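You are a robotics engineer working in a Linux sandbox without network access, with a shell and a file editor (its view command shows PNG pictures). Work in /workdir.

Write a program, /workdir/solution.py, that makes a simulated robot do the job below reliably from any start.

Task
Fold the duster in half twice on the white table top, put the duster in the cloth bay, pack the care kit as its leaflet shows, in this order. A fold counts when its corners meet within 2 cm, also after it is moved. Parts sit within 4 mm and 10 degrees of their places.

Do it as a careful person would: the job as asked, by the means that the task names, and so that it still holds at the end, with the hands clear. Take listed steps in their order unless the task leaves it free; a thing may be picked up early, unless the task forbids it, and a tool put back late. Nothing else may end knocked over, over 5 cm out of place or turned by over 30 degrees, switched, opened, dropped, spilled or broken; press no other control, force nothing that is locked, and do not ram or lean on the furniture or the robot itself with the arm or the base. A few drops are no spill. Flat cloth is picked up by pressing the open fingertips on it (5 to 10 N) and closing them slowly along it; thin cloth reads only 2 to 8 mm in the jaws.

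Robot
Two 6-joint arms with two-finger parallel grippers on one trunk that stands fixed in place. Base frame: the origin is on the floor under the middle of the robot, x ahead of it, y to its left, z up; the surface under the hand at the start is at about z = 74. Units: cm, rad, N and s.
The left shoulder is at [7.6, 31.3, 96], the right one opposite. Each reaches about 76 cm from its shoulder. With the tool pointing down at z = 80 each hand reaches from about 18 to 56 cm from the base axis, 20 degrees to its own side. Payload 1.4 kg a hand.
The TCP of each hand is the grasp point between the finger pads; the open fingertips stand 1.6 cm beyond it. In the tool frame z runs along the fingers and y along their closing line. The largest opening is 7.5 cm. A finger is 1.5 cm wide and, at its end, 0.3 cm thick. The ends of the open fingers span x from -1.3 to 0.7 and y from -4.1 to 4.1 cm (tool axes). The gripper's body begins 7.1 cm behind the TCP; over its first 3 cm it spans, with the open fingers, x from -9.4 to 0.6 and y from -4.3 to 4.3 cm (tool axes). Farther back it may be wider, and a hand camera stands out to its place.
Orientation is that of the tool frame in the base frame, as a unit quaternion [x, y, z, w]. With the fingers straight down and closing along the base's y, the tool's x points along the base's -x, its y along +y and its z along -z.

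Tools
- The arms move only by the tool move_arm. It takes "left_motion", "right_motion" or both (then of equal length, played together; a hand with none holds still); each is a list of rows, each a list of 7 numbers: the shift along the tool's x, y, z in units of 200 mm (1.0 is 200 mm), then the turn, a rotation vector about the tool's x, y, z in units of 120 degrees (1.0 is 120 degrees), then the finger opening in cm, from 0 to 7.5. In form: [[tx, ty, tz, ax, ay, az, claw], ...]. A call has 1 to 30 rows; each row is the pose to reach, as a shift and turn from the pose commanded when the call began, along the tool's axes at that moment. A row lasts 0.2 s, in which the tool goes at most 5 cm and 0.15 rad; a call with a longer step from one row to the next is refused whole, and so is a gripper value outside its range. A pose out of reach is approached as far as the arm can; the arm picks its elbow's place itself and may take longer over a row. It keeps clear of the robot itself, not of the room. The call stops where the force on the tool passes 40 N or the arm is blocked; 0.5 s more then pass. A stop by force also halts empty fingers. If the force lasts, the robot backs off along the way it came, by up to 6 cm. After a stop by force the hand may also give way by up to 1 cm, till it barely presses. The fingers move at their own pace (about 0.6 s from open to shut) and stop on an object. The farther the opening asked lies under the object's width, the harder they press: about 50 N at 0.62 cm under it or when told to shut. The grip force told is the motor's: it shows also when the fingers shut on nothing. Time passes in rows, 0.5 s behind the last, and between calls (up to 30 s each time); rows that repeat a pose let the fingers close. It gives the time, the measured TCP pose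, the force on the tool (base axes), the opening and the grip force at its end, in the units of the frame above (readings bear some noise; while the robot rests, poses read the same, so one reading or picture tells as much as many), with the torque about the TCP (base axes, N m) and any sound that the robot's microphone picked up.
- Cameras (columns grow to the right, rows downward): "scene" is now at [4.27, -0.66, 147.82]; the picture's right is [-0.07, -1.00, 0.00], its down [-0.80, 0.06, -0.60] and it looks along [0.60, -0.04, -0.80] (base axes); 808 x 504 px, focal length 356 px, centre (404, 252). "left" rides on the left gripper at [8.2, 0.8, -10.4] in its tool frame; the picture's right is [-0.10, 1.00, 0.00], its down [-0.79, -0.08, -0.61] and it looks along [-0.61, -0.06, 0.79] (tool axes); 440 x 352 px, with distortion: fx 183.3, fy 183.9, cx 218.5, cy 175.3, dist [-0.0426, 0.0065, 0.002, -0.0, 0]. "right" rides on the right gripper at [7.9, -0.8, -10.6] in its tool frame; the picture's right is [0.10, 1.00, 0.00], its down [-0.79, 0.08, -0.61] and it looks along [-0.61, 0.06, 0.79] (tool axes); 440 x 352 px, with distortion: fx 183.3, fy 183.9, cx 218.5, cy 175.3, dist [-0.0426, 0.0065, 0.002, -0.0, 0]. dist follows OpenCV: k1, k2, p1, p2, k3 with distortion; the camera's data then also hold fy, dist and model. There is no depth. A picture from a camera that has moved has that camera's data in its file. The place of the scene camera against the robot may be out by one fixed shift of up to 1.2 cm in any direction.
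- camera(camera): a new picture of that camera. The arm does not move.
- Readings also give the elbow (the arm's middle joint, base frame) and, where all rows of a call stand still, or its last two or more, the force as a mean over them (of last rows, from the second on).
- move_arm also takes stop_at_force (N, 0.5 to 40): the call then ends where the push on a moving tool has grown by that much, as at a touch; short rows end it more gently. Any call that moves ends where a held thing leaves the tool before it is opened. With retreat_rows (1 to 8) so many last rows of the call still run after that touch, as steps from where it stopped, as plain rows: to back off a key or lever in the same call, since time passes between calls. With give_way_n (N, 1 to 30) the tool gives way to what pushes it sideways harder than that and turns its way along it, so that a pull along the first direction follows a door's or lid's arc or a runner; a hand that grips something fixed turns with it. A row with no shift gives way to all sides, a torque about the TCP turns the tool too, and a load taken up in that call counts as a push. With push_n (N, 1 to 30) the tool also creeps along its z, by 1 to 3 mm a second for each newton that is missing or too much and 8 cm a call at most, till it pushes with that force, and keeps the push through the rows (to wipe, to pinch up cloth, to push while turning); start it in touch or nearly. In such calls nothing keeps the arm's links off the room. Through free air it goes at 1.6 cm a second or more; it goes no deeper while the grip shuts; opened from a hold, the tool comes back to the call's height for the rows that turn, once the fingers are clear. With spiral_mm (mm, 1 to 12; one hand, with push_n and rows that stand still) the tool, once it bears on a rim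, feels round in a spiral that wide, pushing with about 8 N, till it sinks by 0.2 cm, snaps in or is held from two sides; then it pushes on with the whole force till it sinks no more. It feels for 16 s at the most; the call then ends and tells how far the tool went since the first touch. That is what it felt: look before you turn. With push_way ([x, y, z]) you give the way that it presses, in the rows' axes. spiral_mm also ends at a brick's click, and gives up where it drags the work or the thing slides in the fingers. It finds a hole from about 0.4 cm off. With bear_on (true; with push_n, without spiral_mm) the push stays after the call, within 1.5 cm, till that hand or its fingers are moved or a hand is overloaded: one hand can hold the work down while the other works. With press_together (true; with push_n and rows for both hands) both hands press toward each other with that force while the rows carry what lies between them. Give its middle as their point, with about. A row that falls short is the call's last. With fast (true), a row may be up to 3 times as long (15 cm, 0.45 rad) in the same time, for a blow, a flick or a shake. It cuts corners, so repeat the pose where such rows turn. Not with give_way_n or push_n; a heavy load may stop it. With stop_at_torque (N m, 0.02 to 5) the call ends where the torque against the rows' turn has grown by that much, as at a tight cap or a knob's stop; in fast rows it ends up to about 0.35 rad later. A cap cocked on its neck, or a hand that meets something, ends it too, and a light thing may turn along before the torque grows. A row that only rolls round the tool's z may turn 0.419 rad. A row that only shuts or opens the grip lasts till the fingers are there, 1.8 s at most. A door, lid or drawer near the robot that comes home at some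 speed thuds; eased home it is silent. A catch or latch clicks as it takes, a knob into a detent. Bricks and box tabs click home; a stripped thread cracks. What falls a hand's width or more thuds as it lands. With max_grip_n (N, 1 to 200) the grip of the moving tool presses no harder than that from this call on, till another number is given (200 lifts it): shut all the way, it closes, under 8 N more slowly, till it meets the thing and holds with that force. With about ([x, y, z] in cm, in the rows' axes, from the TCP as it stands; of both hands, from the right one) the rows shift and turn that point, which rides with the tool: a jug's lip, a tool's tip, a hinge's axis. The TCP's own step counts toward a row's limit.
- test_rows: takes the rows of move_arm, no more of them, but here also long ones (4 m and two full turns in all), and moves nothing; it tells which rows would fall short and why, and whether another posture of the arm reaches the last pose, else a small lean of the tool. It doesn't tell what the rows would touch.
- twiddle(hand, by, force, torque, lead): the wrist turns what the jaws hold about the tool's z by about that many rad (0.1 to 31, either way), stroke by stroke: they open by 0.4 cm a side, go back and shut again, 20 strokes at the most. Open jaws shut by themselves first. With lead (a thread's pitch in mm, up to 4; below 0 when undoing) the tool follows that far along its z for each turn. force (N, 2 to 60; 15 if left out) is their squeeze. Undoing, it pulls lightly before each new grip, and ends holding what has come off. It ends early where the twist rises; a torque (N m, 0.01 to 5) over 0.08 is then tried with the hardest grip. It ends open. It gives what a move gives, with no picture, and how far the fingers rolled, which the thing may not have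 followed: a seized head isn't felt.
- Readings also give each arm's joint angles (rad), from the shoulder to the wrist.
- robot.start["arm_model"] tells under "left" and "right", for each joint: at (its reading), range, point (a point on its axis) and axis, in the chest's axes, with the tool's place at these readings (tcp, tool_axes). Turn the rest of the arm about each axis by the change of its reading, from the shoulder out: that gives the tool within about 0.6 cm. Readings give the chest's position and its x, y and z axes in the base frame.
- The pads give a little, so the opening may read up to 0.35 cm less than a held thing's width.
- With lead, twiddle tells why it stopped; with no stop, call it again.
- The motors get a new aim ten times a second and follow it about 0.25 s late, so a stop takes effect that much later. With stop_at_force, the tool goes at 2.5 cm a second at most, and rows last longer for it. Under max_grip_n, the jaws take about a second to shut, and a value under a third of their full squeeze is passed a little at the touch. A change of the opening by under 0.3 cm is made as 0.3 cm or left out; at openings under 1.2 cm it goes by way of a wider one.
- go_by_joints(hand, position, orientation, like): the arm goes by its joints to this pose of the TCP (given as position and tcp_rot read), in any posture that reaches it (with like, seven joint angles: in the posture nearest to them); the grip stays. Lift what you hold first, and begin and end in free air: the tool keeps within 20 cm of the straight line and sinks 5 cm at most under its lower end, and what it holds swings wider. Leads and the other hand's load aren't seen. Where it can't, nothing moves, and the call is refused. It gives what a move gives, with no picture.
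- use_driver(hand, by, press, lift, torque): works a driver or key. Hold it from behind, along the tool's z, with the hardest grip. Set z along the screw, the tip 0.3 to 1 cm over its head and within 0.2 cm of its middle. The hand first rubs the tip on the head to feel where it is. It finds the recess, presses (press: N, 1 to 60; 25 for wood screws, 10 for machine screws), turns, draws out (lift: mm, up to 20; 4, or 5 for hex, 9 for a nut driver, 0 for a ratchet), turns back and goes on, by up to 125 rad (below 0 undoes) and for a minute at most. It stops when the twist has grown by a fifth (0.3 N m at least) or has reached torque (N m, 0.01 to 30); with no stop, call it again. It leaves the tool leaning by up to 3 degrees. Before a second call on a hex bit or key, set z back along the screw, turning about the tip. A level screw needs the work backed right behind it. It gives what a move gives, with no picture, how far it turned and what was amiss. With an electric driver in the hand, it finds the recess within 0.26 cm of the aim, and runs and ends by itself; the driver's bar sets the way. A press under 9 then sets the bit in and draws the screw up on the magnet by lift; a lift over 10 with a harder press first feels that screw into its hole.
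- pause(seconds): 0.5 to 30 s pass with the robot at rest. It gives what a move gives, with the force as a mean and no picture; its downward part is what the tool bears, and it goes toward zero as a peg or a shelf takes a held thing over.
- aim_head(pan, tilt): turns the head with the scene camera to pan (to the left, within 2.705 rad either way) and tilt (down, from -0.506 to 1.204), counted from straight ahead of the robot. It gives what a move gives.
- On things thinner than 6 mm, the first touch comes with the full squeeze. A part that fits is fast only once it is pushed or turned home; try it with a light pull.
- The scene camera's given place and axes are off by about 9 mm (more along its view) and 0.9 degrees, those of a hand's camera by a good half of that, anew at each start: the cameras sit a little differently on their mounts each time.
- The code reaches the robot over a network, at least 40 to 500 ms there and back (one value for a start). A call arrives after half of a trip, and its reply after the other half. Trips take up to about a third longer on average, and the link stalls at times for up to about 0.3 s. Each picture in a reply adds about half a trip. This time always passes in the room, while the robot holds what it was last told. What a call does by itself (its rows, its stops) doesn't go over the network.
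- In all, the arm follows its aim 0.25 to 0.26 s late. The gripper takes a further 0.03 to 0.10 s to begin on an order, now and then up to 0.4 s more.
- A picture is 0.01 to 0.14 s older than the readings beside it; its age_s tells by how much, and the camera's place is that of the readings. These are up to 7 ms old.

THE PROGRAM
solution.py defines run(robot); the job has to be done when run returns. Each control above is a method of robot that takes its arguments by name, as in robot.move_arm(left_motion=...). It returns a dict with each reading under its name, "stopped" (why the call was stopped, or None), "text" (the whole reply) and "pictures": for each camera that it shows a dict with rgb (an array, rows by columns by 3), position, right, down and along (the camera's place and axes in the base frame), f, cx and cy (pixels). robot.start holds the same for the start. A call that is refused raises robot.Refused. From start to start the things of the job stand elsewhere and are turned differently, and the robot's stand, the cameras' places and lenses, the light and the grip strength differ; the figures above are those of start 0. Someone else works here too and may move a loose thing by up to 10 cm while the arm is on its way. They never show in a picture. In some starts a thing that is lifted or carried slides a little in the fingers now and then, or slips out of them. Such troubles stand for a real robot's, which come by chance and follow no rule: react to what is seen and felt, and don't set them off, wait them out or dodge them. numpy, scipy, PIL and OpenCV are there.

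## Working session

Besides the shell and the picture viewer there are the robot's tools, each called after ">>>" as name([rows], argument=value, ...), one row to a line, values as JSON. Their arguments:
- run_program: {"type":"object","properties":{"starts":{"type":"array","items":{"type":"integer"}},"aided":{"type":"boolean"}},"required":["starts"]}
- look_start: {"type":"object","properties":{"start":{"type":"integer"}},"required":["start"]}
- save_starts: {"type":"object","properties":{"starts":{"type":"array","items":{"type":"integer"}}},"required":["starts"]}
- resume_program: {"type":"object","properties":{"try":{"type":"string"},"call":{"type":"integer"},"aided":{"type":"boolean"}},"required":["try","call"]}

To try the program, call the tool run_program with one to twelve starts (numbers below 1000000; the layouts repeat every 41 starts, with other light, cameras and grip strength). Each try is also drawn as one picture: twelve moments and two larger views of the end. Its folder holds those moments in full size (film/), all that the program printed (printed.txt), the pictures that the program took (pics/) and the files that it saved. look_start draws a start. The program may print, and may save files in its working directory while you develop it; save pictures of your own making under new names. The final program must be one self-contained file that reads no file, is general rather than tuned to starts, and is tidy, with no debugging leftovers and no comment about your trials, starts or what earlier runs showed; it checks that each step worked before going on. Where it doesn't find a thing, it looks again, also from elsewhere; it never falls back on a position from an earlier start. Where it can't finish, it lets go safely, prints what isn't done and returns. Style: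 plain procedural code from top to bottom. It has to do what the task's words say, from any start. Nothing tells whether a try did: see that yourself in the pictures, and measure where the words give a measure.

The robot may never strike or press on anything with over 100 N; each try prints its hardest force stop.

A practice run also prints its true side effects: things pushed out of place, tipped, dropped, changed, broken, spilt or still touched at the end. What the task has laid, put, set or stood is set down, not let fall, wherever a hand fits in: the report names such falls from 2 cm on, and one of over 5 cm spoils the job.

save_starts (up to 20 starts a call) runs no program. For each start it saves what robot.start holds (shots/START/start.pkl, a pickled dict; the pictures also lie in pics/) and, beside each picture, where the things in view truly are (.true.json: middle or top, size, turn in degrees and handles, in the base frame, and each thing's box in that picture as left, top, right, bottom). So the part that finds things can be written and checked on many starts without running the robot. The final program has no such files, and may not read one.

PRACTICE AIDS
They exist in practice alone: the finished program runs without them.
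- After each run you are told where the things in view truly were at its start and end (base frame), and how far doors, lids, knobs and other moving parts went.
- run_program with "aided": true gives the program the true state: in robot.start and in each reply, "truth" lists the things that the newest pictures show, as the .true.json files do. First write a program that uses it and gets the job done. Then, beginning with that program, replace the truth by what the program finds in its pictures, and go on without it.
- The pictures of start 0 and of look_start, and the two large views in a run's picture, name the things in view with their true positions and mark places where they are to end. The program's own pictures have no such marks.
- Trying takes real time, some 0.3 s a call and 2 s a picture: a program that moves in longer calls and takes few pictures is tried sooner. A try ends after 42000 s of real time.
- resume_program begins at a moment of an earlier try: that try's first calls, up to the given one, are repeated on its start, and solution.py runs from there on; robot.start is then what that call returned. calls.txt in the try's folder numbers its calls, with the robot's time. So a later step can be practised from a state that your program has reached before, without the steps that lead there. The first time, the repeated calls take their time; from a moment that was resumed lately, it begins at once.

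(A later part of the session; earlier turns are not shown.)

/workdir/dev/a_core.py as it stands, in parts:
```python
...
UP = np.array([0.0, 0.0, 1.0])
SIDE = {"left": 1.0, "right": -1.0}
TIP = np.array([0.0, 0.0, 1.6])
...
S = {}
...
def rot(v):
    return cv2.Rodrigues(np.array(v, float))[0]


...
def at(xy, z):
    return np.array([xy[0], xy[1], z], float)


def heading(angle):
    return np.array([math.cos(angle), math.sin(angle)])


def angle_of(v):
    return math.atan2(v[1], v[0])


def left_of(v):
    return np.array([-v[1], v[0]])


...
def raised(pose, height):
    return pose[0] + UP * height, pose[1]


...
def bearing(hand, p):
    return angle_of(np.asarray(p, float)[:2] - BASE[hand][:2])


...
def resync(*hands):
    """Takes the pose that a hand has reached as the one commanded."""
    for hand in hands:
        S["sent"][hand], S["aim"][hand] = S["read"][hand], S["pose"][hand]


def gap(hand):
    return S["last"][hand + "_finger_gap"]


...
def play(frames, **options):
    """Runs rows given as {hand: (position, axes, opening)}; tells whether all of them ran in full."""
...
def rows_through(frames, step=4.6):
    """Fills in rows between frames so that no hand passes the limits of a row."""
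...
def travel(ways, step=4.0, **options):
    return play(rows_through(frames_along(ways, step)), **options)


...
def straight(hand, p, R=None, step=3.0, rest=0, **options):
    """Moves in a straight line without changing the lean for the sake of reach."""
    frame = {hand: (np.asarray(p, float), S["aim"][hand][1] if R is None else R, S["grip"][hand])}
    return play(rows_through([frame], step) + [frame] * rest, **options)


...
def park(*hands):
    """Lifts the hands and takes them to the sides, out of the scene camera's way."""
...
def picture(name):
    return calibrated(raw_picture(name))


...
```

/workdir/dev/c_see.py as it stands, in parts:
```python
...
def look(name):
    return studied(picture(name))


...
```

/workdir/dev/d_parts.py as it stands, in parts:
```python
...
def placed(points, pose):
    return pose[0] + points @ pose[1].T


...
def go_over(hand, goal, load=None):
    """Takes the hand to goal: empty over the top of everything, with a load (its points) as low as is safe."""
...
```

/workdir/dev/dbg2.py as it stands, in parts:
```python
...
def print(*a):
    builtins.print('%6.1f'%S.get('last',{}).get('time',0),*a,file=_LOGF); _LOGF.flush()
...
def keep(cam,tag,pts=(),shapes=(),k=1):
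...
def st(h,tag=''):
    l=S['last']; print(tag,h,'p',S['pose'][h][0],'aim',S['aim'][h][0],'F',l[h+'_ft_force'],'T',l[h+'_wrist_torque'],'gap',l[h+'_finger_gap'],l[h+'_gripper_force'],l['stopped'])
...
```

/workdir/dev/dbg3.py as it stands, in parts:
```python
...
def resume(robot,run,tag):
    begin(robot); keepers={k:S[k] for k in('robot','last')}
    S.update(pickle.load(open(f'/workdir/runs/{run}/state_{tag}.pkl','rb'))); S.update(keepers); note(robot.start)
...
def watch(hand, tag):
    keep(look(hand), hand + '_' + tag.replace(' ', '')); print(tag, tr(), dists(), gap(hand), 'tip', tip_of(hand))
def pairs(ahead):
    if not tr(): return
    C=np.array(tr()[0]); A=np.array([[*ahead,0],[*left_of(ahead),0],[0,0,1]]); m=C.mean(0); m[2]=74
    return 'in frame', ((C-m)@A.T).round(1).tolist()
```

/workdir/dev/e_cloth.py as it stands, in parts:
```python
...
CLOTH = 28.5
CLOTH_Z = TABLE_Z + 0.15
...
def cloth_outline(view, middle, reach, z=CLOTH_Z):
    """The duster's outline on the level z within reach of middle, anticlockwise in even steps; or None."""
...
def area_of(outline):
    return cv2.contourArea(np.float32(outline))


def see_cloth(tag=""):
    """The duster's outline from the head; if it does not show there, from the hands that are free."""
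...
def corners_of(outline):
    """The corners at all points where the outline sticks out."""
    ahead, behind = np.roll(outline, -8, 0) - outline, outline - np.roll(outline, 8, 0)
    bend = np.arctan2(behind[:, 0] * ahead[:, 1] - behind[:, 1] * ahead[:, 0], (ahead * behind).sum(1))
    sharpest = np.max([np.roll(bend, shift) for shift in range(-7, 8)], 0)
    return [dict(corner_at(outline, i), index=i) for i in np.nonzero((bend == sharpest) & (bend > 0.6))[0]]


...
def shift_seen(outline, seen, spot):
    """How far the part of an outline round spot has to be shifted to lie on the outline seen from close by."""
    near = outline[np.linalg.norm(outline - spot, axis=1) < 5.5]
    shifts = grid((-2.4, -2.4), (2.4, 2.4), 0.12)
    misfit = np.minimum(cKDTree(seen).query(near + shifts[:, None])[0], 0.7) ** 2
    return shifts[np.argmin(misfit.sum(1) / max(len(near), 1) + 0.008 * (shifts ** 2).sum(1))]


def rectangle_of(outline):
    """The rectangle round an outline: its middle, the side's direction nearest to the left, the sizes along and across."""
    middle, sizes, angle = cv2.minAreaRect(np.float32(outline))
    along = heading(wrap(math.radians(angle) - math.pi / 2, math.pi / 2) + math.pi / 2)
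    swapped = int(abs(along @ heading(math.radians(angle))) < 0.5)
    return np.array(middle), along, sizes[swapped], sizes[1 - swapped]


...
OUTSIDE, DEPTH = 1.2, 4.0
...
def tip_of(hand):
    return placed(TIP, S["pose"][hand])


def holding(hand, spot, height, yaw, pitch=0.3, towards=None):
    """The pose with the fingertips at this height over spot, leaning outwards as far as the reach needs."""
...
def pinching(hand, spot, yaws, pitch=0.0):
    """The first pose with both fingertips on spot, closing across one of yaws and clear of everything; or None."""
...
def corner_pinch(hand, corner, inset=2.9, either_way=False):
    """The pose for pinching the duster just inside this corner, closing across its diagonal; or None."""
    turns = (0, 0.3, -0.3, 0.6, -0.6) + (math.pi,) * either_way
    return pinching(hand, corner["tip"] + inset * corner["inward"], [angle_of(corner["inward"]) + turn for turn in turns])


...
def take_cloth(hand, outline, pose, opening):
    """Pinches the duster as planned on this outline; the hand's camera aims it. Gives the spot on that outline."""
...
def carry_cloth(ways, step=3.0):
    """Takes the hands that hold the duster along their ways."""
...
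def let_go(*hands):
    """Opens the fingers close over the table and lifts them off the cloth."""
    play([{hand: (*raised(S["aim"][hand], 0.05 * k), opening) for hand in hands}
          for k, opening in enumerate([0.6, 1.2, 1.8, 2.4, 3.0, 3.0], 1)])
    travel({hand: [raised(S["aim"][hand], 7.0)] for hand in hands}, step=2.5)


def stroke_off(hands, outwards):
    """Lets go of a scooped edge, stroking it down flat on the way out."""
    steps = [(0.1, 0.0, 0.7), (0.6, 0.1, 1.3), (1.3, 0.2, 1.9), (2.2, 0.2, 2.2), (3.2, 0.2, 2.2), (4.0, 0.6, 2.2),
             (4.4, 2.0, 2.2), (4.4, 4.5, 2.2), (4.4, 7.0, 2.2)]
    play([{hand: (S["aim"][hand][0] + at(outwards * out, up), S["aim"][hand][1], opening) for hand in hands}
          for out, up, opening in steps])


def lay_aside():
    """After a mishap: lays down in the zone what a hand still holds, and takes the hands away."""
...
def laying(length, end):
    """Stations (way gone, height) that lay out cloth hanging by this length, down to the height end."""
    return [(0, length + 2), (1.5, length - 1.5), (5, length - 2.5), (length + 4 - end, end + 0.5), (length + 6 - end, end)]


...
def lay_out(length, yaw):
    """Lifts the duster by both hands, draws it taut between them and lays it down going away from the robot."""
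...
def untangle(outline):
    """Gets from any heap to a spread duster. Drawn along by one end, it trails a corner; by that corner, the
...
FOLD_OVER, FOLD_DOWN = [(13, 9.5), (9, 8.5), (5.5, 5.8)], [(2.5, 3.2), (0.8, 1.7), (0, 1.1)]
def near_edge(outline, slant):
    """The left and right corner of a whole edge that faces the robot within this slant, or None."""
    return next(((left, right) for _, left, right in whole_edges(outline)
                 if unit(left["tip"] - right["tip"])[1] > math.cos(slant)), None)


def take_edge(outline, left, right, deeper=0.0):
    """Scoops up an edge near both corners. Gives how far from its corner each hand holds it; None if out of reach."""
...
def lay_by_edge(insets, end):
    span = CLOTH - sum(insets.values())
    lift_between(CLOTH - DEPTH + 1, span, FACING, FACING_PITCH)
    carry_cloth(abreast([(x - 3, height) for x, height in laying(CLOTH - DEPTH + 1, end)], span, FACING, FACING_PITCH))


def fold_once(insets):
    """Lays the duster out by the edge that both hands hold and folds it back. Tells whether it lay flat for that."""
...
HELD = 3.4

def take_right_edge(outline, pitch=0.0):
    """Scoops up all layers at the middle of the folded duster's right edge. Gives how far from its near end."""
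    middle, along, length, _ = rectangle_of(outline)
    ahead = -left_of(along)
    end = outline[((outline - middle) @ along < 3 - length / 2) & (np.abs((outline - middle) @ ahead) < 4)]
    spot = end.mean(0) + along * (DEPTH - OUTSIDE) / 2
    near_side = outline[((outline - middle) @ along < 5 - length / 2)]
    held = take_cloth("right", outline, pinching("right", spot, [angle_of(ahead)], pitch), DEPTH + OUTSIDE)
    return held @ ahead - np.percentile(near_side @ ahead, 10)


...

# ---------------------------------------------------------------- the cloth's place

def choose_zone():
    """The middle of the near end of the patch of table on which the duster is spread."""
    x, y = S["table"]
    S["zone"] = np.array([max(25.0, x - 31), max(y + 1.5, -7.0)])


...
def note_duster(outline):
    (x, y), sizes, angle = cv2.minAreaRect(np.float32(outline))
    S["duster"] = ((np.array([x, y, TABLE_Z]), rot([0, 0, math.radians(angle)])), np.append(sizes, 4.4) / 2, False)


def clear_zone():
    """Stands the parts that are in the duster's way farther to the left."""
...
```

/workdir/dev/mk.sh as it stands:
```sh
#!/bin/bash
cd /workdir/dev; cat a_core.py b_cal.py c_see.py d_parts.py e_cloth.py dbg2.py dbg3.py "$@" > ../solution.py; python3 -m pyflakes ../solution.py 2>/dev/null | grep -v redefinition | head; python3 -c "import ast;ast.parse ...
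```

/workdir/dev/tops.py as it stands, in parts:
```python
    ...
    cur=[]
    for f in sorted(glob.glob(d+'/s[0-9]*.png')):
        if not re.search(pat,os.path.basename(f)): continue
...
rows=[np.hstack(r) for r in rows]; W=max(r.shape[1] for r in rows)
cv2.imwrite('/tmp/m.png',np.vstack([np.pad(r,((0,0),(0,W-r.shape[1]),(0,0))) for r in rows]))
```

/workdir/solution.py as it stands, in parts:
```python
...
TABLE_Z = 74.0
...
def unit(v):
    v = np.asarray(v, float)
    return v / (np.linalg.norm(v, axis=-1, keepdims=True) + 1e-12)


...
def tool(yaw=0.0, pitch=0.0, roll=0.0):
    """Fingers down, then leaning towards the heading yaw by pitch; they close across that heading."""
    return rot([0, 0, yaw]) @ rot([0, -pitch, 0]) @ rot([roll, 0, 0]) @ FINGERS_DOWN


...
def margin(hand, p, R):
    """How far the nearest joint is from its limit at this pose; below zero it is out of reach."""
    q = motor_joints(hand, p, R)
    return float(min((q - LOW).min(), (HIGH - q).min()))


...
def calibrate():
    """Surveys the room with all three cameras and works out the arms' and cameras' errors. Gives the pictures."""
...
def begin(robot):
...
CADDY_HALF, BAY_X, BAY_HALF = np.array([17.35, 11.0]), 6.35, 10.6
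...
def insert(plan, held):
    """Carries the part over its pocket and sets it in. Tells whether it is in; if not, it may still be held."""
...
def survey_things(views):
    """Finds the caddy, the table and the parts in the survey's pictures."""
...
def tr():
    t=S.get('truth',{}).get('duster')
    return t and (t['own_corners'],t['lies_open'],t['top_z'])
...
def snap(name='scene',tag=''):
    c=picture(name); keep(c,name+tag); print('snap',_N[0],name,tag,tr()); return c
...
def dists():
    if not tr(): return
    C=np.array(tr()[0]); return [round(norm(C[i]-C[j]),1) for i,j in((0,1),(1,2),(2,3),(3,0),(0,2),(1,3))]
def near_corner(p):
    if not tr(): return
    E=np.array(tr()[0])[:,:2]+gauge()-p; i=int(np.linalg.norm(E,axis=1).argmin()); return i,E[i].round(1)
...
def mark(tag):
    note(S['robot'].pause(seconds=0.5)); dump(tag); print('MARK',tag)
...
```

```bash
cd /workdir; for r in 032 033 034 035 036 037 038; do echo == $r; cat runs/${r}_start21/log.txt | cut -c1-260; done; ls runs/038_start21
```

```text
== 032
 569.9 top 1 quarter ([[31.0, -24.6, 74.3], [34.0, -22.4, 74.3], [31.4, -26.1, 74.1], [30.1, -23.9, 74.2]], 0.26, 76.1) area 208 [3.7, 4.5, 2.6, 1.1, 1.6, 4.2]
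 580.7 open down right p [ 38.05 -22.74  75.98] aim [ 38.05 -22.74  75.98] F [0.7, 0.3, 4.3] T [-0.13, 0.0, 0.0] gap 5.49 0.1 None
 580.7   roll 4.7193504936289035 tip [ 38.05 -22.61  74.38]
 583.5 open half right p [ 38.15 -23.06  75.93] aim [ 38.15 -23.06  75.93] F [-0.4, -0.4, 7.2] T [-0.17, 0.01, -0.06] gap 2.99 0.0 None
 587.0 open shut right p [ 38.07 -23.09  76.03] aim [ 38.07 -23.09  76.03] F [-0.2, -3.2, 8.4] T [0.13, -0.03, -0.01] gap 0.61 36.9 None
 589.0 open_up ([[31.0, -25.7, 77.5], [34.3, -24.3, 78.2], [31.6, -25.8, 81.3], [29.7, -24.6, 74.7]], 0.22, 81.6) [3.7, 4.4, 7.0, 3.3, 3.8, 5.8] 0.34 tip [ 37.73 -22.95  79.56]
 600.5 crease down right p [ 37.4  -11.71  75.94] aim [ 37.4  -11.71  75.94] F [-0.6, 0.3, 4.0] T [-0.1, 0.01, -0.02] gap 5.47 0.0 None
 600.5   roll -2.9430114998900647 tip [ 37.41 -11.8   74.34]
 603.4 crease half right p [ 37.41 -12.07  75.95] aim [ 37.41 -12.07  75.95] F [-0.6, -1.1, 7.8] T [0.07, -0.07, 0.01] gap 3.1 0.0 None
 606.7 crease shut right p [ 37.77 -12.17  76.92] aim [ 37.77 -12.17  76.92] F [-0.5, -0.4, 11.7] T [-0.09, 0.0, 0.02] gap 0.29 56.8 None
 608.8 crease_up ([[31.1, -22.3, 74.1], [33.6, -21.2, 74.2], [30.4, -24.5, 74.1], [29.3, -20.2, 74.4]], 0.22, 79.9) [2.7, 4.6, 4.4, 2.8, 2.3, 4.4] 0.19 tip [ 37.42 -11.68  79.65]
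 618.3 top 8 end ([[30.8, -22.9, 74.1], [33.4, -22.0, 74.2], [30.3, -25.4, 74.1], [29.1, -20.7, 74.4]], 0.26, 76.8) area 218 [2.8, 4.6, 4.9, 2.8, 2.5, 4.5]
== 033
 569.9 variant 0
 584.5 centre14 shut right p [ 37.84 -17.22  75.87] aim [ 37.84 -17.22  75.87] F [-1.4, 0.1, 16.6] T [-0.05, 0.01, -0.02] gap 1.23 52.5 None
 587.0 centre14_up ([[31.1, -23.1, 74.5], [33.9, -20.3, 74.2], [31.6, -22.5, 76.4], [30.1, -23.8, 74.7]], 0.19, 83.7) [4.0, 3.9, 2.6, 1.2, 2.1, 5.2] 1.22 tip [ 37.32 -17.47  81.97]
== 034
 569.9 variant 1
 588.8 open14 shut right p [ 37.9  -21.37  75.92] aim [ 37.9  -21.37  75.92] F [-0.8, -0.8, 15.2] T [0.12, 0.01, -0.03] gap 0.82 15.9 None
 591.2 open14_up ([[33.2, -26.4, 74.2], [35.9, -24.7, 81.9], [33.1, -25.3, 86.2], [31.7, -25.3, 74.4]], 0.2, 86.2) [8.3, 5.2, 11.9, 1.9, 12.1, 8.6] 0.24 tip [ 37.53 -21.91  82.38]
== 035
 569.9 variant 2
 588.8 roll7 shut right p [ 38.3  -22.81  75.76] aim [ 38.3  -22.81  75.76] F [-1.6, -1.5, 9.9] T [-0.03, 0.05, 0.0] gap 0.46 18.2 None
 591.2 roll7_up ([[30.9, -24.0, 74.4], [34.5, -24.3, 81.3], [31.6, -26.0, 84.4], [30.1, -23.3, 74.4]], 0.22, 84.7) [7.8, 4.6, 10.5, 1.1, 10.2, 8.2] 0.46 tip [ 37.77 -22.68  83.  ]
== 036
 569.9 variant 3
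 593.4 corner shut right p [ 32.68 -22.54  75.99] aim [ 32.68 -22.54  75.99] F [-0.1, 1.0, 9.2] T [0.09, 0.0, -0.01] gap 0.62 9.4 None
 595.9 corner_up ([[33.0, -22.4, 86.0], [34.0, -21.2, 84.4], [31.2, -26.3, 85.3], [29.9, -25.6, 75.1]], 0.18, 86.2) [2.2, 5.9, 10.3, 11.8, 4.4, 11.1] 0.56 tip [ 32.42 -22.7   83.86]
== 037
 569.9 variant 4
 583.5 sweep35 shut right p [ 38.2  -19.9   75.92] aim [ 38.2  -19.9   75.92] F [-0.7, -2.1, 10.8] T [0.02, 0.04, 0.0] gap 0.42 13.3 None
 586.0 sweep35_up ([[32.8, -23.5, 74.2], [35.8, -22.3, 82.5], [34.9, -25.2, 85.8], [31.1, -22.2, 74.4]], 0.2, 86.2) [8.9, 4.5, 12.4, 2.1, 11.9, 9.4] 0.29 tip [ 37.6  -19.63  83.15]
== 038
 569.9 variant 5
 584.1 sweep60 shut right p [ 38.36 -19.12  76.55] aim [ 38.36 -19.12  76.55] F [0.0, -2.6, 12.4] T [0.1, 0.02, 0.03] gap 0.42 56.9 None
 586.6 sweep60_up ([[31.4, -22.4, 82.5], [34.5, -20.4, 82.2], [33.6, -24.2, 84.5], [28.3, -21.5, 74.7]], 0.21, 85.3) [3.7, 4.5, 11.5, 8.4, 3.5, 9.8] 0.3 tip [ 37.61 -18.91  83.28]
calls.txt
film
film.png
log.txt
pics
printed.txt
s001_right_sweep60_up.png
solution.py
```

```bash
cd /workdir; python3 - <<'E'
import cv2,glob,numpy as np
fs=sorted(glob.glob('runs/032_start21/s0*.png'))[:8]
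print(fs)
ims=[]
for f in fs:
    im=cv2.imread(f)
    if im.shape[:2]==(352,440): im=im[110:300,110:330]
    im=cv2.resize(im,(440,380),interpolation=cv2.INTER_CUBIC); cv2.putText(im,f.split('/')[-1],(2,14),0,0.5,(0,0,255),1); ims.append(im)
while len(ims)%4: ims.append(0*ims[0])
cv2.imwrite('/tmp/m.png',np.vstack([np.hstack(ims[i:i+4]) for i in range(0,len(ims),4)]))
E
```

```text
['runs/032_start21/s001_Tquarter.png', 'runs/032_start21/s002_open_down.png', 'runs/032_start21/s003_open_half.png', 'runs/032_start21/s004_right_open_up.png', 'runs/032_start21/s005_crease_down.png', 'runs/032_start21/s006_crease_half.png', 'runs/032_start21/s007_right_crease_up.png', 'runs/032_start21/s008_Tend.png']
```

View /tmp/m.png

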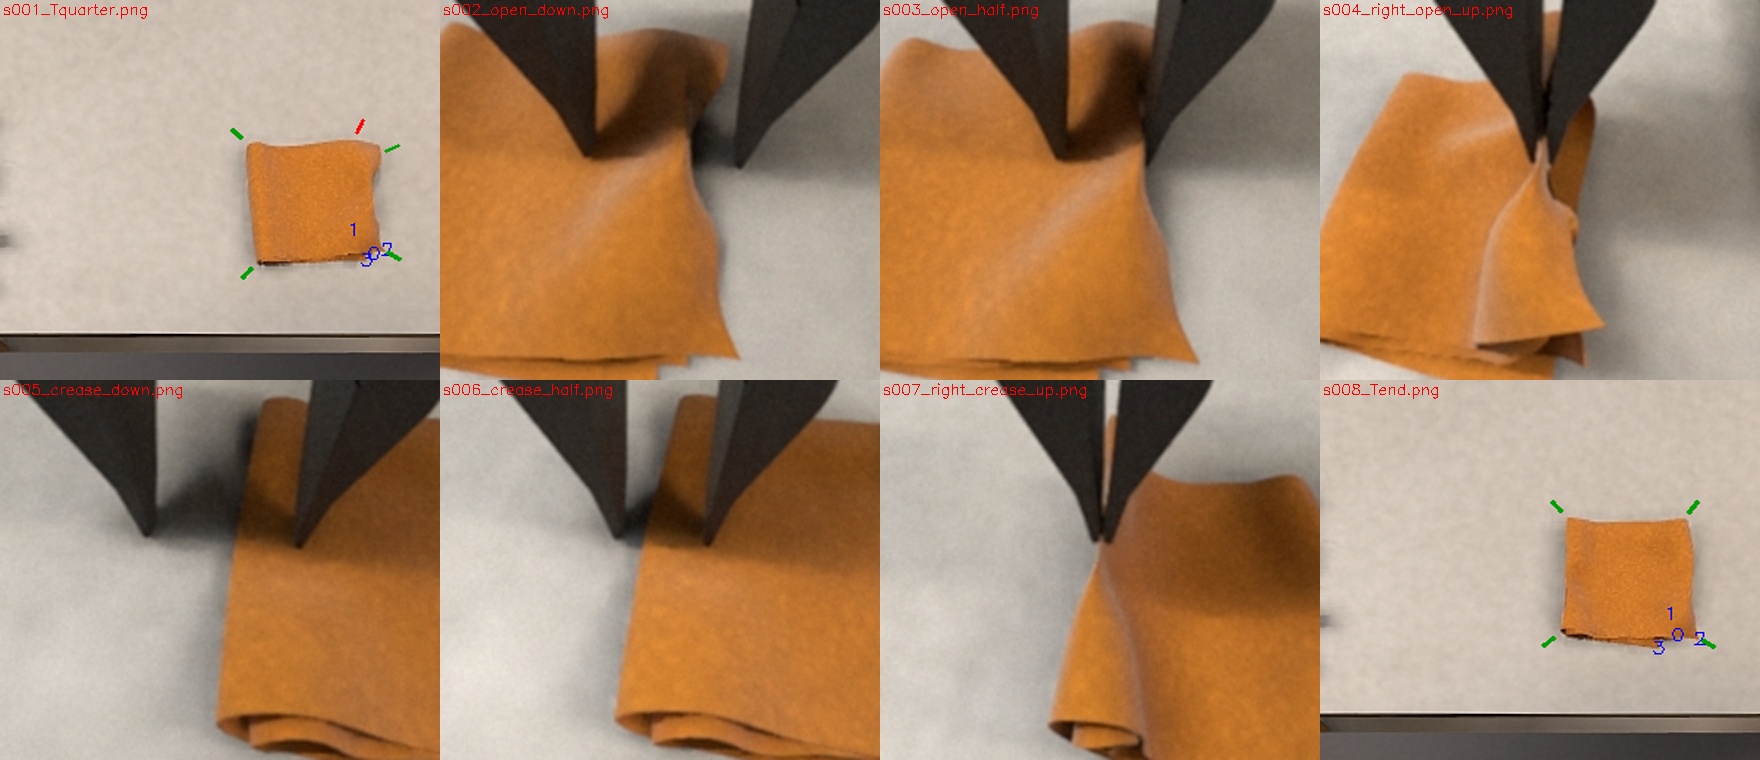

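```bash
cd /workdir; cat > dev/g5.py <<'E'
import glob
def scoop(hand, out_dir, opening, depth, t, force, tag, travel_in=1.0, step=0.4, pitch=0.0, wmin=2.0, lateral=0.0, yaw=None):
    outline = see_cloth('quarter')
    middle, along, length, width = rectangle_of(outline)
    axes = [along, -along, left_of(along), -left_of(along)]
    out = max(axes, key=lambda a: a @ out_dir)
    side_ = (outline - middle) @ left_of(out)
    edge = outline[((outline - middle) @ out > 4) & (np.abs(side_ - lateral) < 2)].mean(0)
    spot = edge + out * (opening / 2 - depth)
    yaws = sorted(angle_of(out) + np.array([0.5, -0.5]) * math.pi, key=lambda y: -heading(y) @ heading(bearing(hand, spot) if yaw is None else yaw))
    pose = pinching(hand, spot, yaws, pitch)
    sign = np.sign(pose[1][:2, 1] @ out)
    S['grip'][hand] = opening
    go_over(hand, raised(pose, 5))
    view = look(hand); seen = cloth_outline(view, spot, 9, CLOTH_Z + 0.3)
    shift = shift_seen(outline, seen, edge); print('edge', edge, 'shift', shift)
    pose = (pose[0] + at(out * (shift @ out), 0), pose[1])
    tipped = lambda w: pose[1] @ rot([sign * math.asin(t / max(w, wmin)), 0, 0])
    at_w = lambda w, up: (placed(TIP, pose) + UP * up - tipped(w) @ TIP - at(out, 0) * travel_in * (opening - w) / 2, tipped(w))
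    play(rows_through([{hand: (*at_w(opening, up), opening)} for up in (3.0, 1.5, 0.7)], 3.0))
    keep(look(hand), tag + '_down')
    ws = [opening] * 6 + list(np.arange(opening - step, 0.5, -step)) + [0, 0]
    rows = [{hand: (*at_w(w, 0.7 - 0.04 * (k + 1)), float(w))} for k, w in enumerate(ws)]
    play(rows, push_n=force, push_way=[float(v) for v in tipped(opening).T @ -UP]); st(hand, tag + ' shut')
    S['grip'][hand] = 0
    watch(hand, tag + '_shut')
    straight(hand, S['aim'][hand][0] + UP * 7, pose[1], step=2.0, rest=1); resync(hand)
    watch(hand, tag + '_up')
    here = tip_of(hand)[:2]; L = CLOTH / 2 - depth
    yaw_ = angle_of(-pose[1][:2, 0])
    travel({hand: [holding(hand, here - out * 4, L + 6, yaw_, pitch)]}, 2.0)
    watch(hand, tag + '_hang'); keep(picture('scene'), 'scene')
    travel({hand: [holding(hand, here + out * (x - 6), h, yaw_, pitch) for x, h in ((0, L + 2), (1.5, L - 1.0), (4, L - 2.5), (L + 1, 1.8), (L + 2, 1.3))]}, 1.5)
    watch(hand, tag + '_laid')
    stroke_off([hand], out)
    watch(hand, tag + '_free'); print(pairs(heading(0)))
    park(hand); see_cloth('end')

def run(robot):
    resume(robot, '026_start21', 'half'); resync(*SIDE); S['grip'] = {h: gap(h) for h in SIDE}
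    n = max(int(p.split('/')[-1][:3]) for p in glob.glob('/workdir/runs/0*') if glob.glob(p + '/calls.txt')) - 32
    print('variant', n)
    if n == 6: scoop('right', heading(math.pi / 2), 6.0, 4.8, 0.3, 8, 'crease_static')
    if n == 7: scoop('right', heading(math.pi / 2), 5.5, 4.6, 0.3, 8, 'crease_sym', travel_in=0.0)
    if n == 8: scoop('right', heading(0), 6.0, 4.8, 0.3, 8, 'far_static', yaw=1.5)
E
dev/mk.sh g5.py
```

```text
(no output)
```

>>> resume_program(try="031_start21", call=327, aided=true)

```text
start 21: the program ran to its end; ended at 607 s after 23 calls; force stops 0; side effects: none; picture: runs/039_start21/film.png
truly, at the start (base frame, cm): duster middle [49.1, -17.2, 76.3], its own corners [[45.2, -20.5, 74.1], [53.9, -25.7, 74.1], [45.2, -21.4, 78.3], [41.5, -6.6, 74.1]], 22% lying open; white table top top [56.0, -17.0, 74.0], turned -90.0 degrees; cloth bay top [49.5, -49.5, 74.4], turned -90.0 degrees; worktop oil bottle middle [71.4, 22.9, 79.6], turned 135.0 degrees; green beeswax tin middle [40.9, 23.1, 76.3], turned 171.0 degrees; touch up pot middle [25.3, 14.3, 76.9], turned -159.0 degrees; cork block middle [42.9, 14.0, 77.7], turned 141.0 degrees; brown filler stick middle [51.7, -2.6, 77.0], turned 117.0 degrees; white filler stick middle [28.0, 3.3, 77.0], turned -165.0 degrees; black filler stick middle [53.1, 10.6, 77.0], turned 133.0 degrees; yellow filler stick middle [47.5, 21.4, 77.0], turned -62.0 degrees; folded shorts middle [41.0, 63.8, 76.4], turned -89.0 degrees; folded shorts middle [40.4, 62.9, 74.8], turned -91.0 degrees; care kit caddy middle [43.1, -49.5, 75.7], turned -90.0 degrees
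truly, at the end (base frame, cm): duster middle [37.3, -10.1, 74.9], its own corners [[31.1, -13.9, 74.5], [32.4, -17.6, 74.5], [31.2, -18.2, 74.9], [31.4, -16.2, 74.2]], 25% lying open; white table top top [56.0, -17.0, 74.0], turned -90.0 degrees; cloth bay top [49.5, -49.5, 74.4], turned -90.0 degrees; worktop oil bottle middle [71.4, 22.9, 79.6], turned 135.0 degrees; green beeswax tin middle [40.9, 23.1, 76.3], turned 171.0 degrees; touch up pot middle [32.8, 30.6, 75.6], turned 171.0 degrees; cork block middle [51.2, 33.7, 77.7], turned -176.0 degrees; brown filler stick middle [33.0, 19.2, 77.0], turned 159.0 degrees; white filler stick middle [41.1, 35.3, 77.0], turned -82.0 degrees; black filler stick middle [27.2, 21.2, 77.0], turned 158.0 degrees; yellow filler stick middle [47.5, 21.4, 77.0], turned -62.0 degrees; care kit caddy middle [43.1, -49.5, 75.7], turned -90.0 degrees; folded shorts middle [41.0, 63.8, 76.4], turned -89.0 degrees; folded shorts middle [40.4, 62.9, 74.8], turned -91.0 degrees
```

>>> resume_program(try="031_start21", call=327, aided=true)

```text
start 21: the program ran to its end; ended at 606 s after 23 calls; force stops 0; side effects: none; picture: runs/040_start21/film.png
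truly, at the start (base frame, cm): duster middle [49.1, -17.2, 76.3], its own corners [[45.2, -20.5, 74.1], [53.9, -25.7, 74.1], [45.2, -21.4, 78.3], [41.5, -6.6, 74.1]], 22% lying open; white table top top [56.0, -17.0, 74.0], turned -90.0 degrees; cloth bay top [49.5, -49.5, 74.4], turned -90.0 degrees; worktop oil bottle middle [71.4, 22.9, 79.6], turned 135.0 degrees; green beeswax tin middle [40.9, 23.1, 76.3], turned 171.0 degrees; touch up pot middle [25.3, 14.3, 76.9], turned -159.0 degrees; cork block middle [42.9, 14.0, 77.7], turned 141.0 degrees; brown filler stick middle [51.7, -2.6, 77.0], turned 117.0 degrees; white filler stick middle [28.0, 3.3, 77.0], turned -165.0 degrees; black filler stick middle [53.1, 10.6, 77.0], turned 133.0 degrees; yellow filler stick middle [47.5, 21.4, 77.0], turned -62.0 degrees; folded shorts middle [41.0, 63.8, 76.4], turned -89.0 degrees; folded shorts middle [40.4, 62.9, 74.8], turned -91.0 degrees; care kit caddy middle [43.1, -49.5, 75.7], turned -90.0 degrees
truly, at the end (base frame, cm): duster middle [37.2, -7.2, 75.1], its own corners [[31.0, -11.5, 75.3], [32.2, -14.2, 74.1], [30.5, -15.0, 74.7], [31.7, -11.2, 74.7]], 24% lying open; white table top top [56.0, -17.0, 74.0], turned -90.0 degrees; cloth bay top [49.5, -49.5, 74.4], turned -90.0 degrees; worktop oil bottle middle [71.4, 22.9, 79.6], turned 135.0 degrees; green beeswax tin middle [40.9, 23.1, 76.3], turned 171.0 degrees; touch up pot middle [32.8, 30.6, 75.6], turned 171.0 degrees; cork block middle [51.2, 33.7, 77.7], turned -176.0 degrees; brown filler stick middle [33.0, 19.2, 77.0], turned 159.0 degrees; white filler stick middle [41.1, 35.3, 77.0], turned -82.0 degrees; black filler stick middle [27.2, 21.2, 77.0], turned 158.0 degrees;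 yellow filler stick middle [47.5, 21.4, 77.0], turned -62.0 degrees; care kit caddy middle [43.1, -49.5, 75.7], turned -90.0 degrees; folded shorts middle [41.0, 63.8, 76.4], turned -89.0 degrees; folded shorts middle [40.4, 62.9, 74.8], turned -91.0 degrees
```

>>> resume_program(try="031_start21", call=327, aided=true)

```text
start 21: the program ran to its end; ended at 612 s after 23 calls; force stops 0; side effects: none; picture: runs/041_start21/film.png
truly, at the start (base frame, cm): duster middle [49.1, -17.2, 76.3], its own corners [[45.2, -20.5, 74.1], [53.9, -25.7, 74.1], [45.2, -21.4, 78.3], [41.5, -6.6, 74.1]], 22% lying open; white table top top [56.0, -17.0, 74.0], turned -90.0 degrees; cloth bay top [49.5, -49.5, 74.4], turned -90.0 degrees; worktop oil bottle middle [71.4, 22.9, 79.6], turned 135.0 degrees; green beeswax tin middle [40.9, 23.1, 76.3], turned 171.0 degrees; touch up pot middle [25.3, 14.3, 76.9], turned -159.0 degrees; cork block middle [42.9, 14.0, 77.7], turned 141.0 degrees; brown filler stick middle [51.7, -2.6, 77.0], turned 117.0 degrees; white filler stick middle [28.0, 3.3, 77.0], turned -165.0 degrees; black filler stick middle [53.1, 10.6, 77.0], turned 133.0 degrees; yellow filler stick middle [47.5, 21.4, 77.0], turned -62.0 degrees; folded shorts middle [41.0, 63.8, 76.4], turned -89.0 degrees; folded shorts middle [40.4, 62.9, 74.8], turned -91.0 degrees; care kit caddy middle [43.1, -49.5, 75.7], turned -90.0 degrees
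truly, at the end (base frame, cm): duster middle [41.9, -17.0, 74.8], its own corners [[35.9, -23.6, 74.2], [37.6, -22.5, 74.1], [35.7, -25.5, 74.4], [36.8, -21.1, 74.0]], 27% lying open; white table top top [56.0, -17.0, 74.0], turned -90.0 degrees; cloth bay top [49.5, -49.5, 74.4], turned -90.0 degrees; worktop oil bottle middle [71.4, 22.9, 79.6], turned 135.0 degrees; green beeswax tin middle [40.9, 23.1, 76.3], turned 171.0 degrees; touch up pot middle [32.8, 30.6, 75.6], turned 171.0 degrees; cork block middle [51.2, 33.7, 77.7], turned -176.0 degrees; brown filler stick middle [33.0, 19.2, 77.0], turned 159.0 degrees; white filler stick middle [41.1, 35.3, 77.0], turned -82.0 degrees; black filler stick middle [27.2, 21.2, 77.0], turned 158.0 degrees; yellow filler stick middle [47.5, 21.4, 77.0], turned -62.0 degrees; care kit caddy middle [43.1, -49.5, 75.7], turned -90.0 degrees; folded shorts middle [41.0, 63.8, 76.4], turned -89.0 degrees; folded shorts middle [40.4, 62.9, 74.8], turned -91.0 degrees
```

```bash
cd /workdir; cat > dev/multi.py <<'E'
import sys,glob,cv2,numpy as np,os,re
# multi.py regex size run1 run2 ... : one row per run folder prefix
pat=sys.argv[1]; H=int(sys.argv[2]); rows=[]
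for r in sys.argv[3:]:
  for d in sorted(glob.glob(f'/workdir/runs/{r}*')):
    cur=[]
    for f in sorted(glob.glob(d+'/s[0-9]*.png')):
        if not re.search(pat,os.path.basename(f)): continue
        im=cv2.imread(f)
        if im.shape[:2]==(352,440): im=im[100:320,100:340]
        im=cv2.resize(im,(im.shape[1]*H//im.shape[0],H),interpolation=cv2.INTER_AREA if H<im.shape[0] else cv2.INTER_CUBIC)
        cv2.putText(im,os.path.basename(d).replace('start','')+':'+os.path.basename(f)[5:-4].replace('right_',''),(2,12),0,0.42,(0,0,255),1); cur.append(im)
    if cur: rows.append(np.hstack(cur))
W=max(r.shape[1] for r in rows)
cv2.imwrite('/tmp/m.png',np.vstack([np.pad(r,((0,0),(0,W-r.shape[1]),(0,0))) for r in rows]))
E
for r in 039 040 041; do echo == $r; cat runs/${r}_start21/log.txt | cut -c1-230; done; python3 dev/multi.py 'down|shut|up|hang|laid|free' 270 039 040 041
```

```text
== 039
 569.9 variant 6
 569.9 top 1 quarter ([[31.0, -24.6, 74.3], [34.0, -22.4, 74.3], [31.4, -26.1, 74.1], [30.1, -23.9, 74.2]], 0.26, 76.1) area 208 [3.7, 4.5, 2.6, 1.1, 1.6, 4.2]
 577.6 edge [ 37.31 -10.42] shift [-0.24  0.12]
 585.7 crease_static shut right p [ 37.79 -13.41  75.85] aim [ 37.79 -13.41  75.85] F [-0.7, 2.2, 9.6] T [-0.03, 0.02, -0.01] gap 1.41 56.7 None
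 585.7 crease_static_shut ([[31.2, -23.6, 74.2], [34.2, -21.3, 74.3], [31.6, -24.9, 74.1], [30.3, -22.8, 74.2]], 0.21, 76.7) [3.8, 4.4, 2.5, 1.2, 1.4, 4.2] 1.41 tip [ 37.82 -13.58  74.26]
 588.4 crease_static_up ([[30.4, -23.5, 74.2], [33.5, -21.4, 74.3], [30.5, -25.0, 74.1], [29.6, -22.8, 74.2]], 0.2, 80.9) [3.7, 4.7, 2.4, 1.1, 1.5, 4.1] 1.39 tip [ 37.31 -14.58  78.76]
 591.5 crease_static_hang ([[31.0, -17.8, 79.2], [31.7, -18.1, 78.7], [30.6, -19.3, 78.2], [31.2, -17.4, 77.2]], 0.08, 91.7) [0.9, 1.7, 2.2, 2.0, 1.8, 1.7] 1.39 tip [ 37.51 -18.69  89.55]
 597.1 crease_static_laid ([[31.2, -16.9, 74.6], [32.0, -20.9, 74.1], [30.8, -21.7, 74.3], [31.2, -18.5, 74.3]], 0.22, 78.3) [4.1, 1.5, 3.2, 1.6, 4.8, 2.5] 1.39 tip [37.35 -9.31 76.11]
 600.6 crease_static_free ([[31.1, -13.9, 74.5], [32.4, -17.6, 74.5], [31.2, -18.2, 74.9], [31.4, -16.2, 74.2]], 0.25, 77.4) [3.9, 1.4, 2.1, 2.3, 4.3, 1.7] 2.16 tip [37.11 -4.92 82.59]
 600.6 ('in frame', [[-0.4, 2.6, 0.5], [0.9, -1.1, 0.5], [-0.3, -1.7, 0.9], [-0.1, 0.3, 0.2]])
 605.7 top 9 end ([[31.1, -13.9, 74.5], [32.4, -17.6, 74.5], [31.2, -18.2, 74.9], [31.4, -16.2, 74.2]], 0.25, 77.4) area 203 [3.9, 1.4, 2.1, 2.3, 4.3, 1.7]
== 040
 569.9 variant 7
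 569.9 top 1 quarter ([[31.0, -24.6, 74.3], [34.0, -22.4, 74.3], [31.4, -26.1, 74.1], [30.1, -23.9, 74.2]], 0.26, 76.1) area 208 [3.7, 4.5, 2.6, 1.1, 1.6, 4.2]
 577.6 edge [ 37.31 -10.42] shift [0.   0.24]
 585.5 crease_sym shut right p [ 37.64 -11.39  75.87] aim [ 37.64 -11.39  75.87] F [0.2, -0.2, 9.6] T [0.08, 0.04, -0.02] gap 1.38 55.2 None
 585.5 crease_sym_shut ([[31.1, -22.7, 74.2], [34.1, -20.3, 74.3], [31.5, -23.9, 74.1], [30.2, -22.2, 74.2]], 0.22, 76.5) [3.8, 4.4, 2.1, 1.0, 1.3, 4.3] 1.38 tip [ 37.66 -11.6   74.28]
 588.1 crease_sym_up ([[30.6, -20.4, 74.2], [33.7, -18.2, 74.3], [30.6, -21.9, 74.1], [29.7, -20.0, 74.2]], 0.2, 80.6) [3.8, 4.8, 2.1, 1.0, 1.5, 4.4] 1.34 tip [ 37.4  -11.54  78.75]
 591.2 crease_sym_hang ([[31.6, -14.9, 78.5], [32.7, -15.1, 77.6], [31.0, -17.3, 77.7], [32.0, -14.4, 76.2]], 0.1, 91.4) [1.4, 2.8, 3.4, 2.4, 2.6, 1.7] 1.34 tip [ 37.47 -15.7   89.6 ]
 596.7 crease_sym_laid ([[31.5, -14.8, 75.6], [33.8, -14.9, 74.1], [30.8, -18.2, 74.1], [31.9, -14.4, 74.6]], 0.21, 77.8) [2.7, 4.5, 4.0, 1.1, 3.8, 2.0] 1.34 tip [37.11 -6.39 75.92]
 600.3 crease_sym_free ([[31.0, -11.5, 75.3], [32.2, -14.2, 74.1], [30.5, -15.0, 74.7], [31.7, -11.2, 74.7]], 0.24, 76.6) [3.2, 2.0, 4.0, 1.0, 3.6, 3.1] 2.21 tip [36.91 -1.89 82.34]
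 600.3 ('in frame', [[-0.4, 1.5, 1.3], [0.9, -1.2, 0.1], [-0.9, -2.0, 0.7], [0.3, 1.8, 0.7]])
 605.5 top 9 end ([[31.0, -11.5, 75.3], [32.2, -14.2, 74.1], [30.5, -15.0, 74.7], [31.7, -11.2, 74.7]], 0.24, 76.6) area 201 [3.2, 2.0, 4.0, 1.0, 3.6, 3.1]
== 041
 569.9 variant 8
 569.9 top 1 quarter ([[31.0, -24.6, 74.3], [34.0, -22.4, 74.3], [31.4, -26.1, 74.1], [30.1, -23.9, 74.2]], 0.26, 76.1) area 208 [3.7, 4.5, 2.6, 1.1, 1.6, 4.2]
 580.2 edge [ 44.87 -17.43] shift [-0.24 -0.24]
 588.6 far_static shut right p [ 42.05 -17.29  75.9 ] aim [ 42.05 -17.29  75.9 ] F [2.3, 0.7, 9.4] T [0.03, 0.07, 0.02] gap 0.4 57.0 None
 588.6 far_static_shut ([[32.2, -24.7, 74.2], [35.2, -22.4, 74.3], [32.3, -26.1, 74.1], [31.3, -24.0, 74.2]], 0.21, 77.6) [3.8, 4.7, 2.3, 1.1, 1.4, 4.2] 0.4 tip [ 41.92 -17.3   74.31]
 591.3 far_static_up ([[32.4, -24.6, 74.1], [35.3, -22.2, 74.3], [32.5, -26.5, 74.1], [31.8, -23.9, 74.1]], 0.19, 81.4) [3.8, 5.1, 2.7, 0.9, 1.9, 3.9] 0.38 tip [ 40.55 -17.64  78.67]
 594.4 far_static_hang ([[35.4, -23.0, 78.2], [35.6, -23.8, 79.6], [35.2, -25.8, 80.3], [37.4, -19.9, 76.4]], 0.11, 92.2) [1.6, 2.2, 7.4, 4.1, 3.5, 5.4] 0.38 tip [ 36.35 -17.8   89.45]
 599.8 far_static_laid ([[35.9, -23.6, 74.2], [37.7, -22.4, 74.1], [35.9, -25.7, 74.5], [36.9, -21.1, 74.0]], 0.21, 78.9) [2.2, 3.8, 4.7, 2.7, 2.1, 1.5] 0.38 tip [ 45.61 -17.2   75.85]
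 603.3 far_static_free ([[35.9, -23.6, 74.2], [37.6, -22.5, 74.1], [35.7, -25.5, 74.4], [36.8, -21.1, 74.0]], 0.27, 76.5) [2.0, 3.6, 4.6, 2.7, 1.9, 1.6] 2.18 tip [ 50.01 -17.16  82.18]
 603.3 ('in frame', [[-0.6, -0.4, 0.2], [1.1, 0.7, 0.1], [-0.8, -2.3, 0.4], [0.3, 2.1, 0.0]])
 610.6 top 9 end ([[35.9, -23.6, 74.2], [37.6, -22.5, 74.1], [35.7, -25.5, 74.4], [36.8, -21.1, 74.0]], 0.27, 76.5) area 213 [2.0, 3.6, 4.6, 2.7, 1.9, 1.6]
```

View /tmp/m.png

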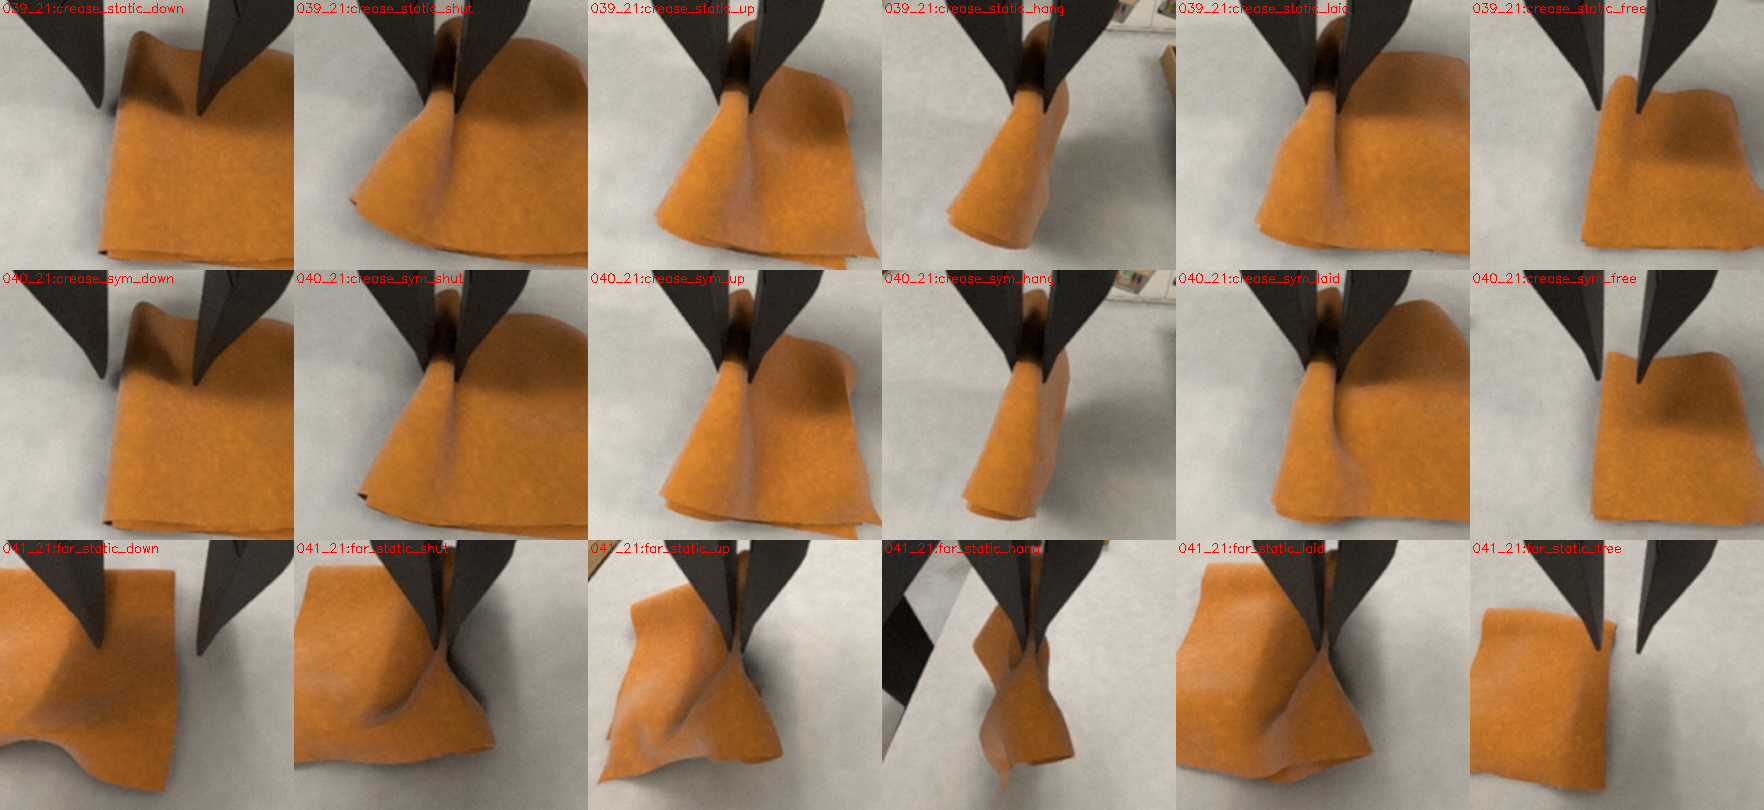

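```bash
cd /workdir
python3 - <<'E'
s=open('/workdir/dev/e_cloth.py').read()
a=s.index('def take_right_edge'); b=s.index('# ---------------------------------------------------------------- the cloth\'s place')
new='''def take_side(hand, outline, pitch=0.0, depth=DEPTH):
    """Scoops up all layers at the middle of the folded duster's end on this hand's side. Gives how far from its near edge."""
    middle, along, length, _ = rectangle_of(outline)
    out, ahead = along * SIDE[hand], -left_of(along)
    from_end = length / 2 - (outline - middle) @ out
    spot = outline[(from_end < 3) & (np.abs((outline - middle) @ ahead) < 3)].mean(0) - out * (depth - OUTSIDE) / 2
    held = take_cloth(hand, outline, pinching(hand, spot, [angle_of(ahead)], pitch), depth + OUTSIDE)
    return held @ ahead - np.percentile(outline[from_end < 5] @ ahead, 10)


def fold_again(outline):
    """Lifts the once folded duster by its left end, lays it out to the right and folds it back."""
    inset = take_side("left", outline)
    print("inset", inset)  # DEV
    length, here, start = CLOTH - DEPTH + 1, tip_of("left")[:2], S["zone"] + [10, 17]
    way = [(here - [0, 3], 10), ((here + start) / 2 - [0, 2], length), (start, length + 4)]
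    carry_cloth({"left": [holding("left", spot, height, 0, 0) for spot, height in way]})
    watch("left", "hang")  # DEV
    corner, ahead = start - [inset, 5], heading(0)
    way = [(start - [0, y], height) for y, height in laying(length, 6.0)]
    way += [(corner + [inset, -HELD - rest], height) for rest, height in FOLD_OVER[:2]]
    carry_cloth({"left": [holding("left", spot, height, 0, 0) for spot, height in way]}, 2.5)
    for stations in (FOLD_OVER[2:], FOLD_DOWN):
        view = look("left")
        seen = cloth_outline(view, corner + [inset, 0], 14)
        if seen is None:
            raise LostHold
        ends = [max(corners_of(seen), key=lambda one: one["tip"] @ unit([side, 1.5])) for side in (-1, 1)]
        corner, ahead = ends[0]["tip"], unit(ends[1]["tip"] - ends[0]["tip"])
        print("end", [(one["tip"], round(one["flaw"], 2)) for one in ends], near_corner(corner), tr())  # DEV
        keep(view, "left_end", [at(one["tip"], CLOTH_Z) for one in ends])  # DEV
        carry_cloth({"left": [holding("left", corner + ahead * inset - left_of(ahead) * (HELD + rest), height,
                                      angle_of(ahead), 0) for rest, height in stations]}, 2.0)
    watch("left", "down")  # DEV
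    stroke_off(["left"], left_of(ahead))
    watch("left", "free")  # DEV
    print("FOLD2", tr(), dists(), pairs(ahead))  # DEV


# The way over the bay's left wall as (distance left of the bay's middle, height).
OVER_THE_WALL = [(16, 14.5), (11, 13), (7, 9), (3, 5.2), (0, 3.0), (-3.4, 2.0)]


def put_in_bay(outline):
    """Lifts the folded duster by its second crease and draws it over the wall into the bay."""
    middle, ahead = placed(np.array([BAY_X - 0.7, 0, 0]), S["caddy"])[:2], S["caddy"][1][:2, 0]
    along, yaw = left_of(ahead), angle_of(ahead)
    pitch = next(pitch for pitch in np.arange(0, 0.7, 0.1) if pitch > 0.45 or min(
        margin("right", at(middle + along * y, TABLE_Z + height) - tool(yaw, pitch) @ TIP, tool(yaw, pitch))
        for y, height in OVER_THE_WALL) > 0.1)
    take_side("right", outline, pitch, 4.5)
    here, pitch = tip_of("right")[:2], math.asin(-S["aim"]["right"][1][2, 0])
    way = [(here + [0, 1], 9), (here, 14.5), (middle + along * OVER_THE_WALL[0][0], 14.5)]
    carry_cloth({"right": [holding("right", spot, height, yaw, pitch, ahead) for spot, height in way]}, 2.0)
    watch("right", "over bay")  # DEV
    carry_cloth({"right": [holding("right", middle + along * y, height, yaw, pitch, ahead) for y, height in OVER_THE_WALL]}, 1.2)
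    watch("right", "down")  # DEV
    stroke_off(["right"], -along)
    watch("right", "free")  # DEV
    print("BAY", tr(), dists(), pairs(ahead))  # DEV


'''
s=s[:a]+new+s[b:]
open('/workdir/dev/e_cloth.py','w').write(s)
E
cat > dev/f2.py <<'E'

def folded_to(outline, long, short):
    _, _, length, width = rectangle_of(outline)
    print('rect %.1f %.1f fill %.2f' % (length, width, area_of(outline) / length / width))
    return abs(length - long) < 2.5 and abs(width - short) < 2.5 and area_of(outline) > 0.8 * length * width


def spread_and_fold(outline):
    edge = area_of(outline) > 480 and near_edge(outline, 0.85)
    if not edge:
        untangle(outline)
        return False
    insets = take_edge(outline, *edge) if all(corner["flaw"] < 1 for corner in edge) else None
    if insets is None:
        print('by corners')
        for hand, corner in zip(SIDE, edge):
            take_cloth(hand, outline, corner_pinch(hand, corner), 5.4)
        lay_out(26, 0.8)
        let_go("left", "right")
        return False
    print('insets', insets)
    if fold_once(insets) or fold_once(insets):
        return True
    lay_by_edge(insets, 2.0)
    let_go("left", "right")
    return False


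def run(robot):
    begin(robot)
    survey_things(calibrate())
    choose_zone(); park('left', 'right'); print('zone', S['zone'], S['table'])
    try:
        note_duster(see_cloth('start'))
        clear_zone()
        folds = 0
        for attempt in range(7):
            try:
                park("left", "right")
                outline = see_cloth('loop%d' % folds)
                note_duster(outline)
                mark('m%d' % attempt)
                if folds == 2 and folded_to(outline, CLOTH / 2, CLOTH / 2):
                    put_in_bay(outline); park('right'); snap()
                    break
                elif folds == 1 and folded_to(outline, CLOTH, CLOTH / 2):
                    folds = 0
                    fold_again(outline)
                    folds = 2
                elif folds or attempt > 4:
                    break
                else:
                    folds = int(spread_and_fold(outline))
            except LostHold:
                print('LOST', gap('left'), gap('right')); lay_aside(); folds = 0
    except Failed as e:
        print('FAILED', e)
E
dev/mk.sh f2.py; python3 - <<'E'
import sys; sys.path.insert(0,'/workdir')
import os; os.chdir('/tmp')
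import solution as s, math
print(math.asin(-s.tool(0.2,0.3)[2,0]))
E
```

```text
0.3
```

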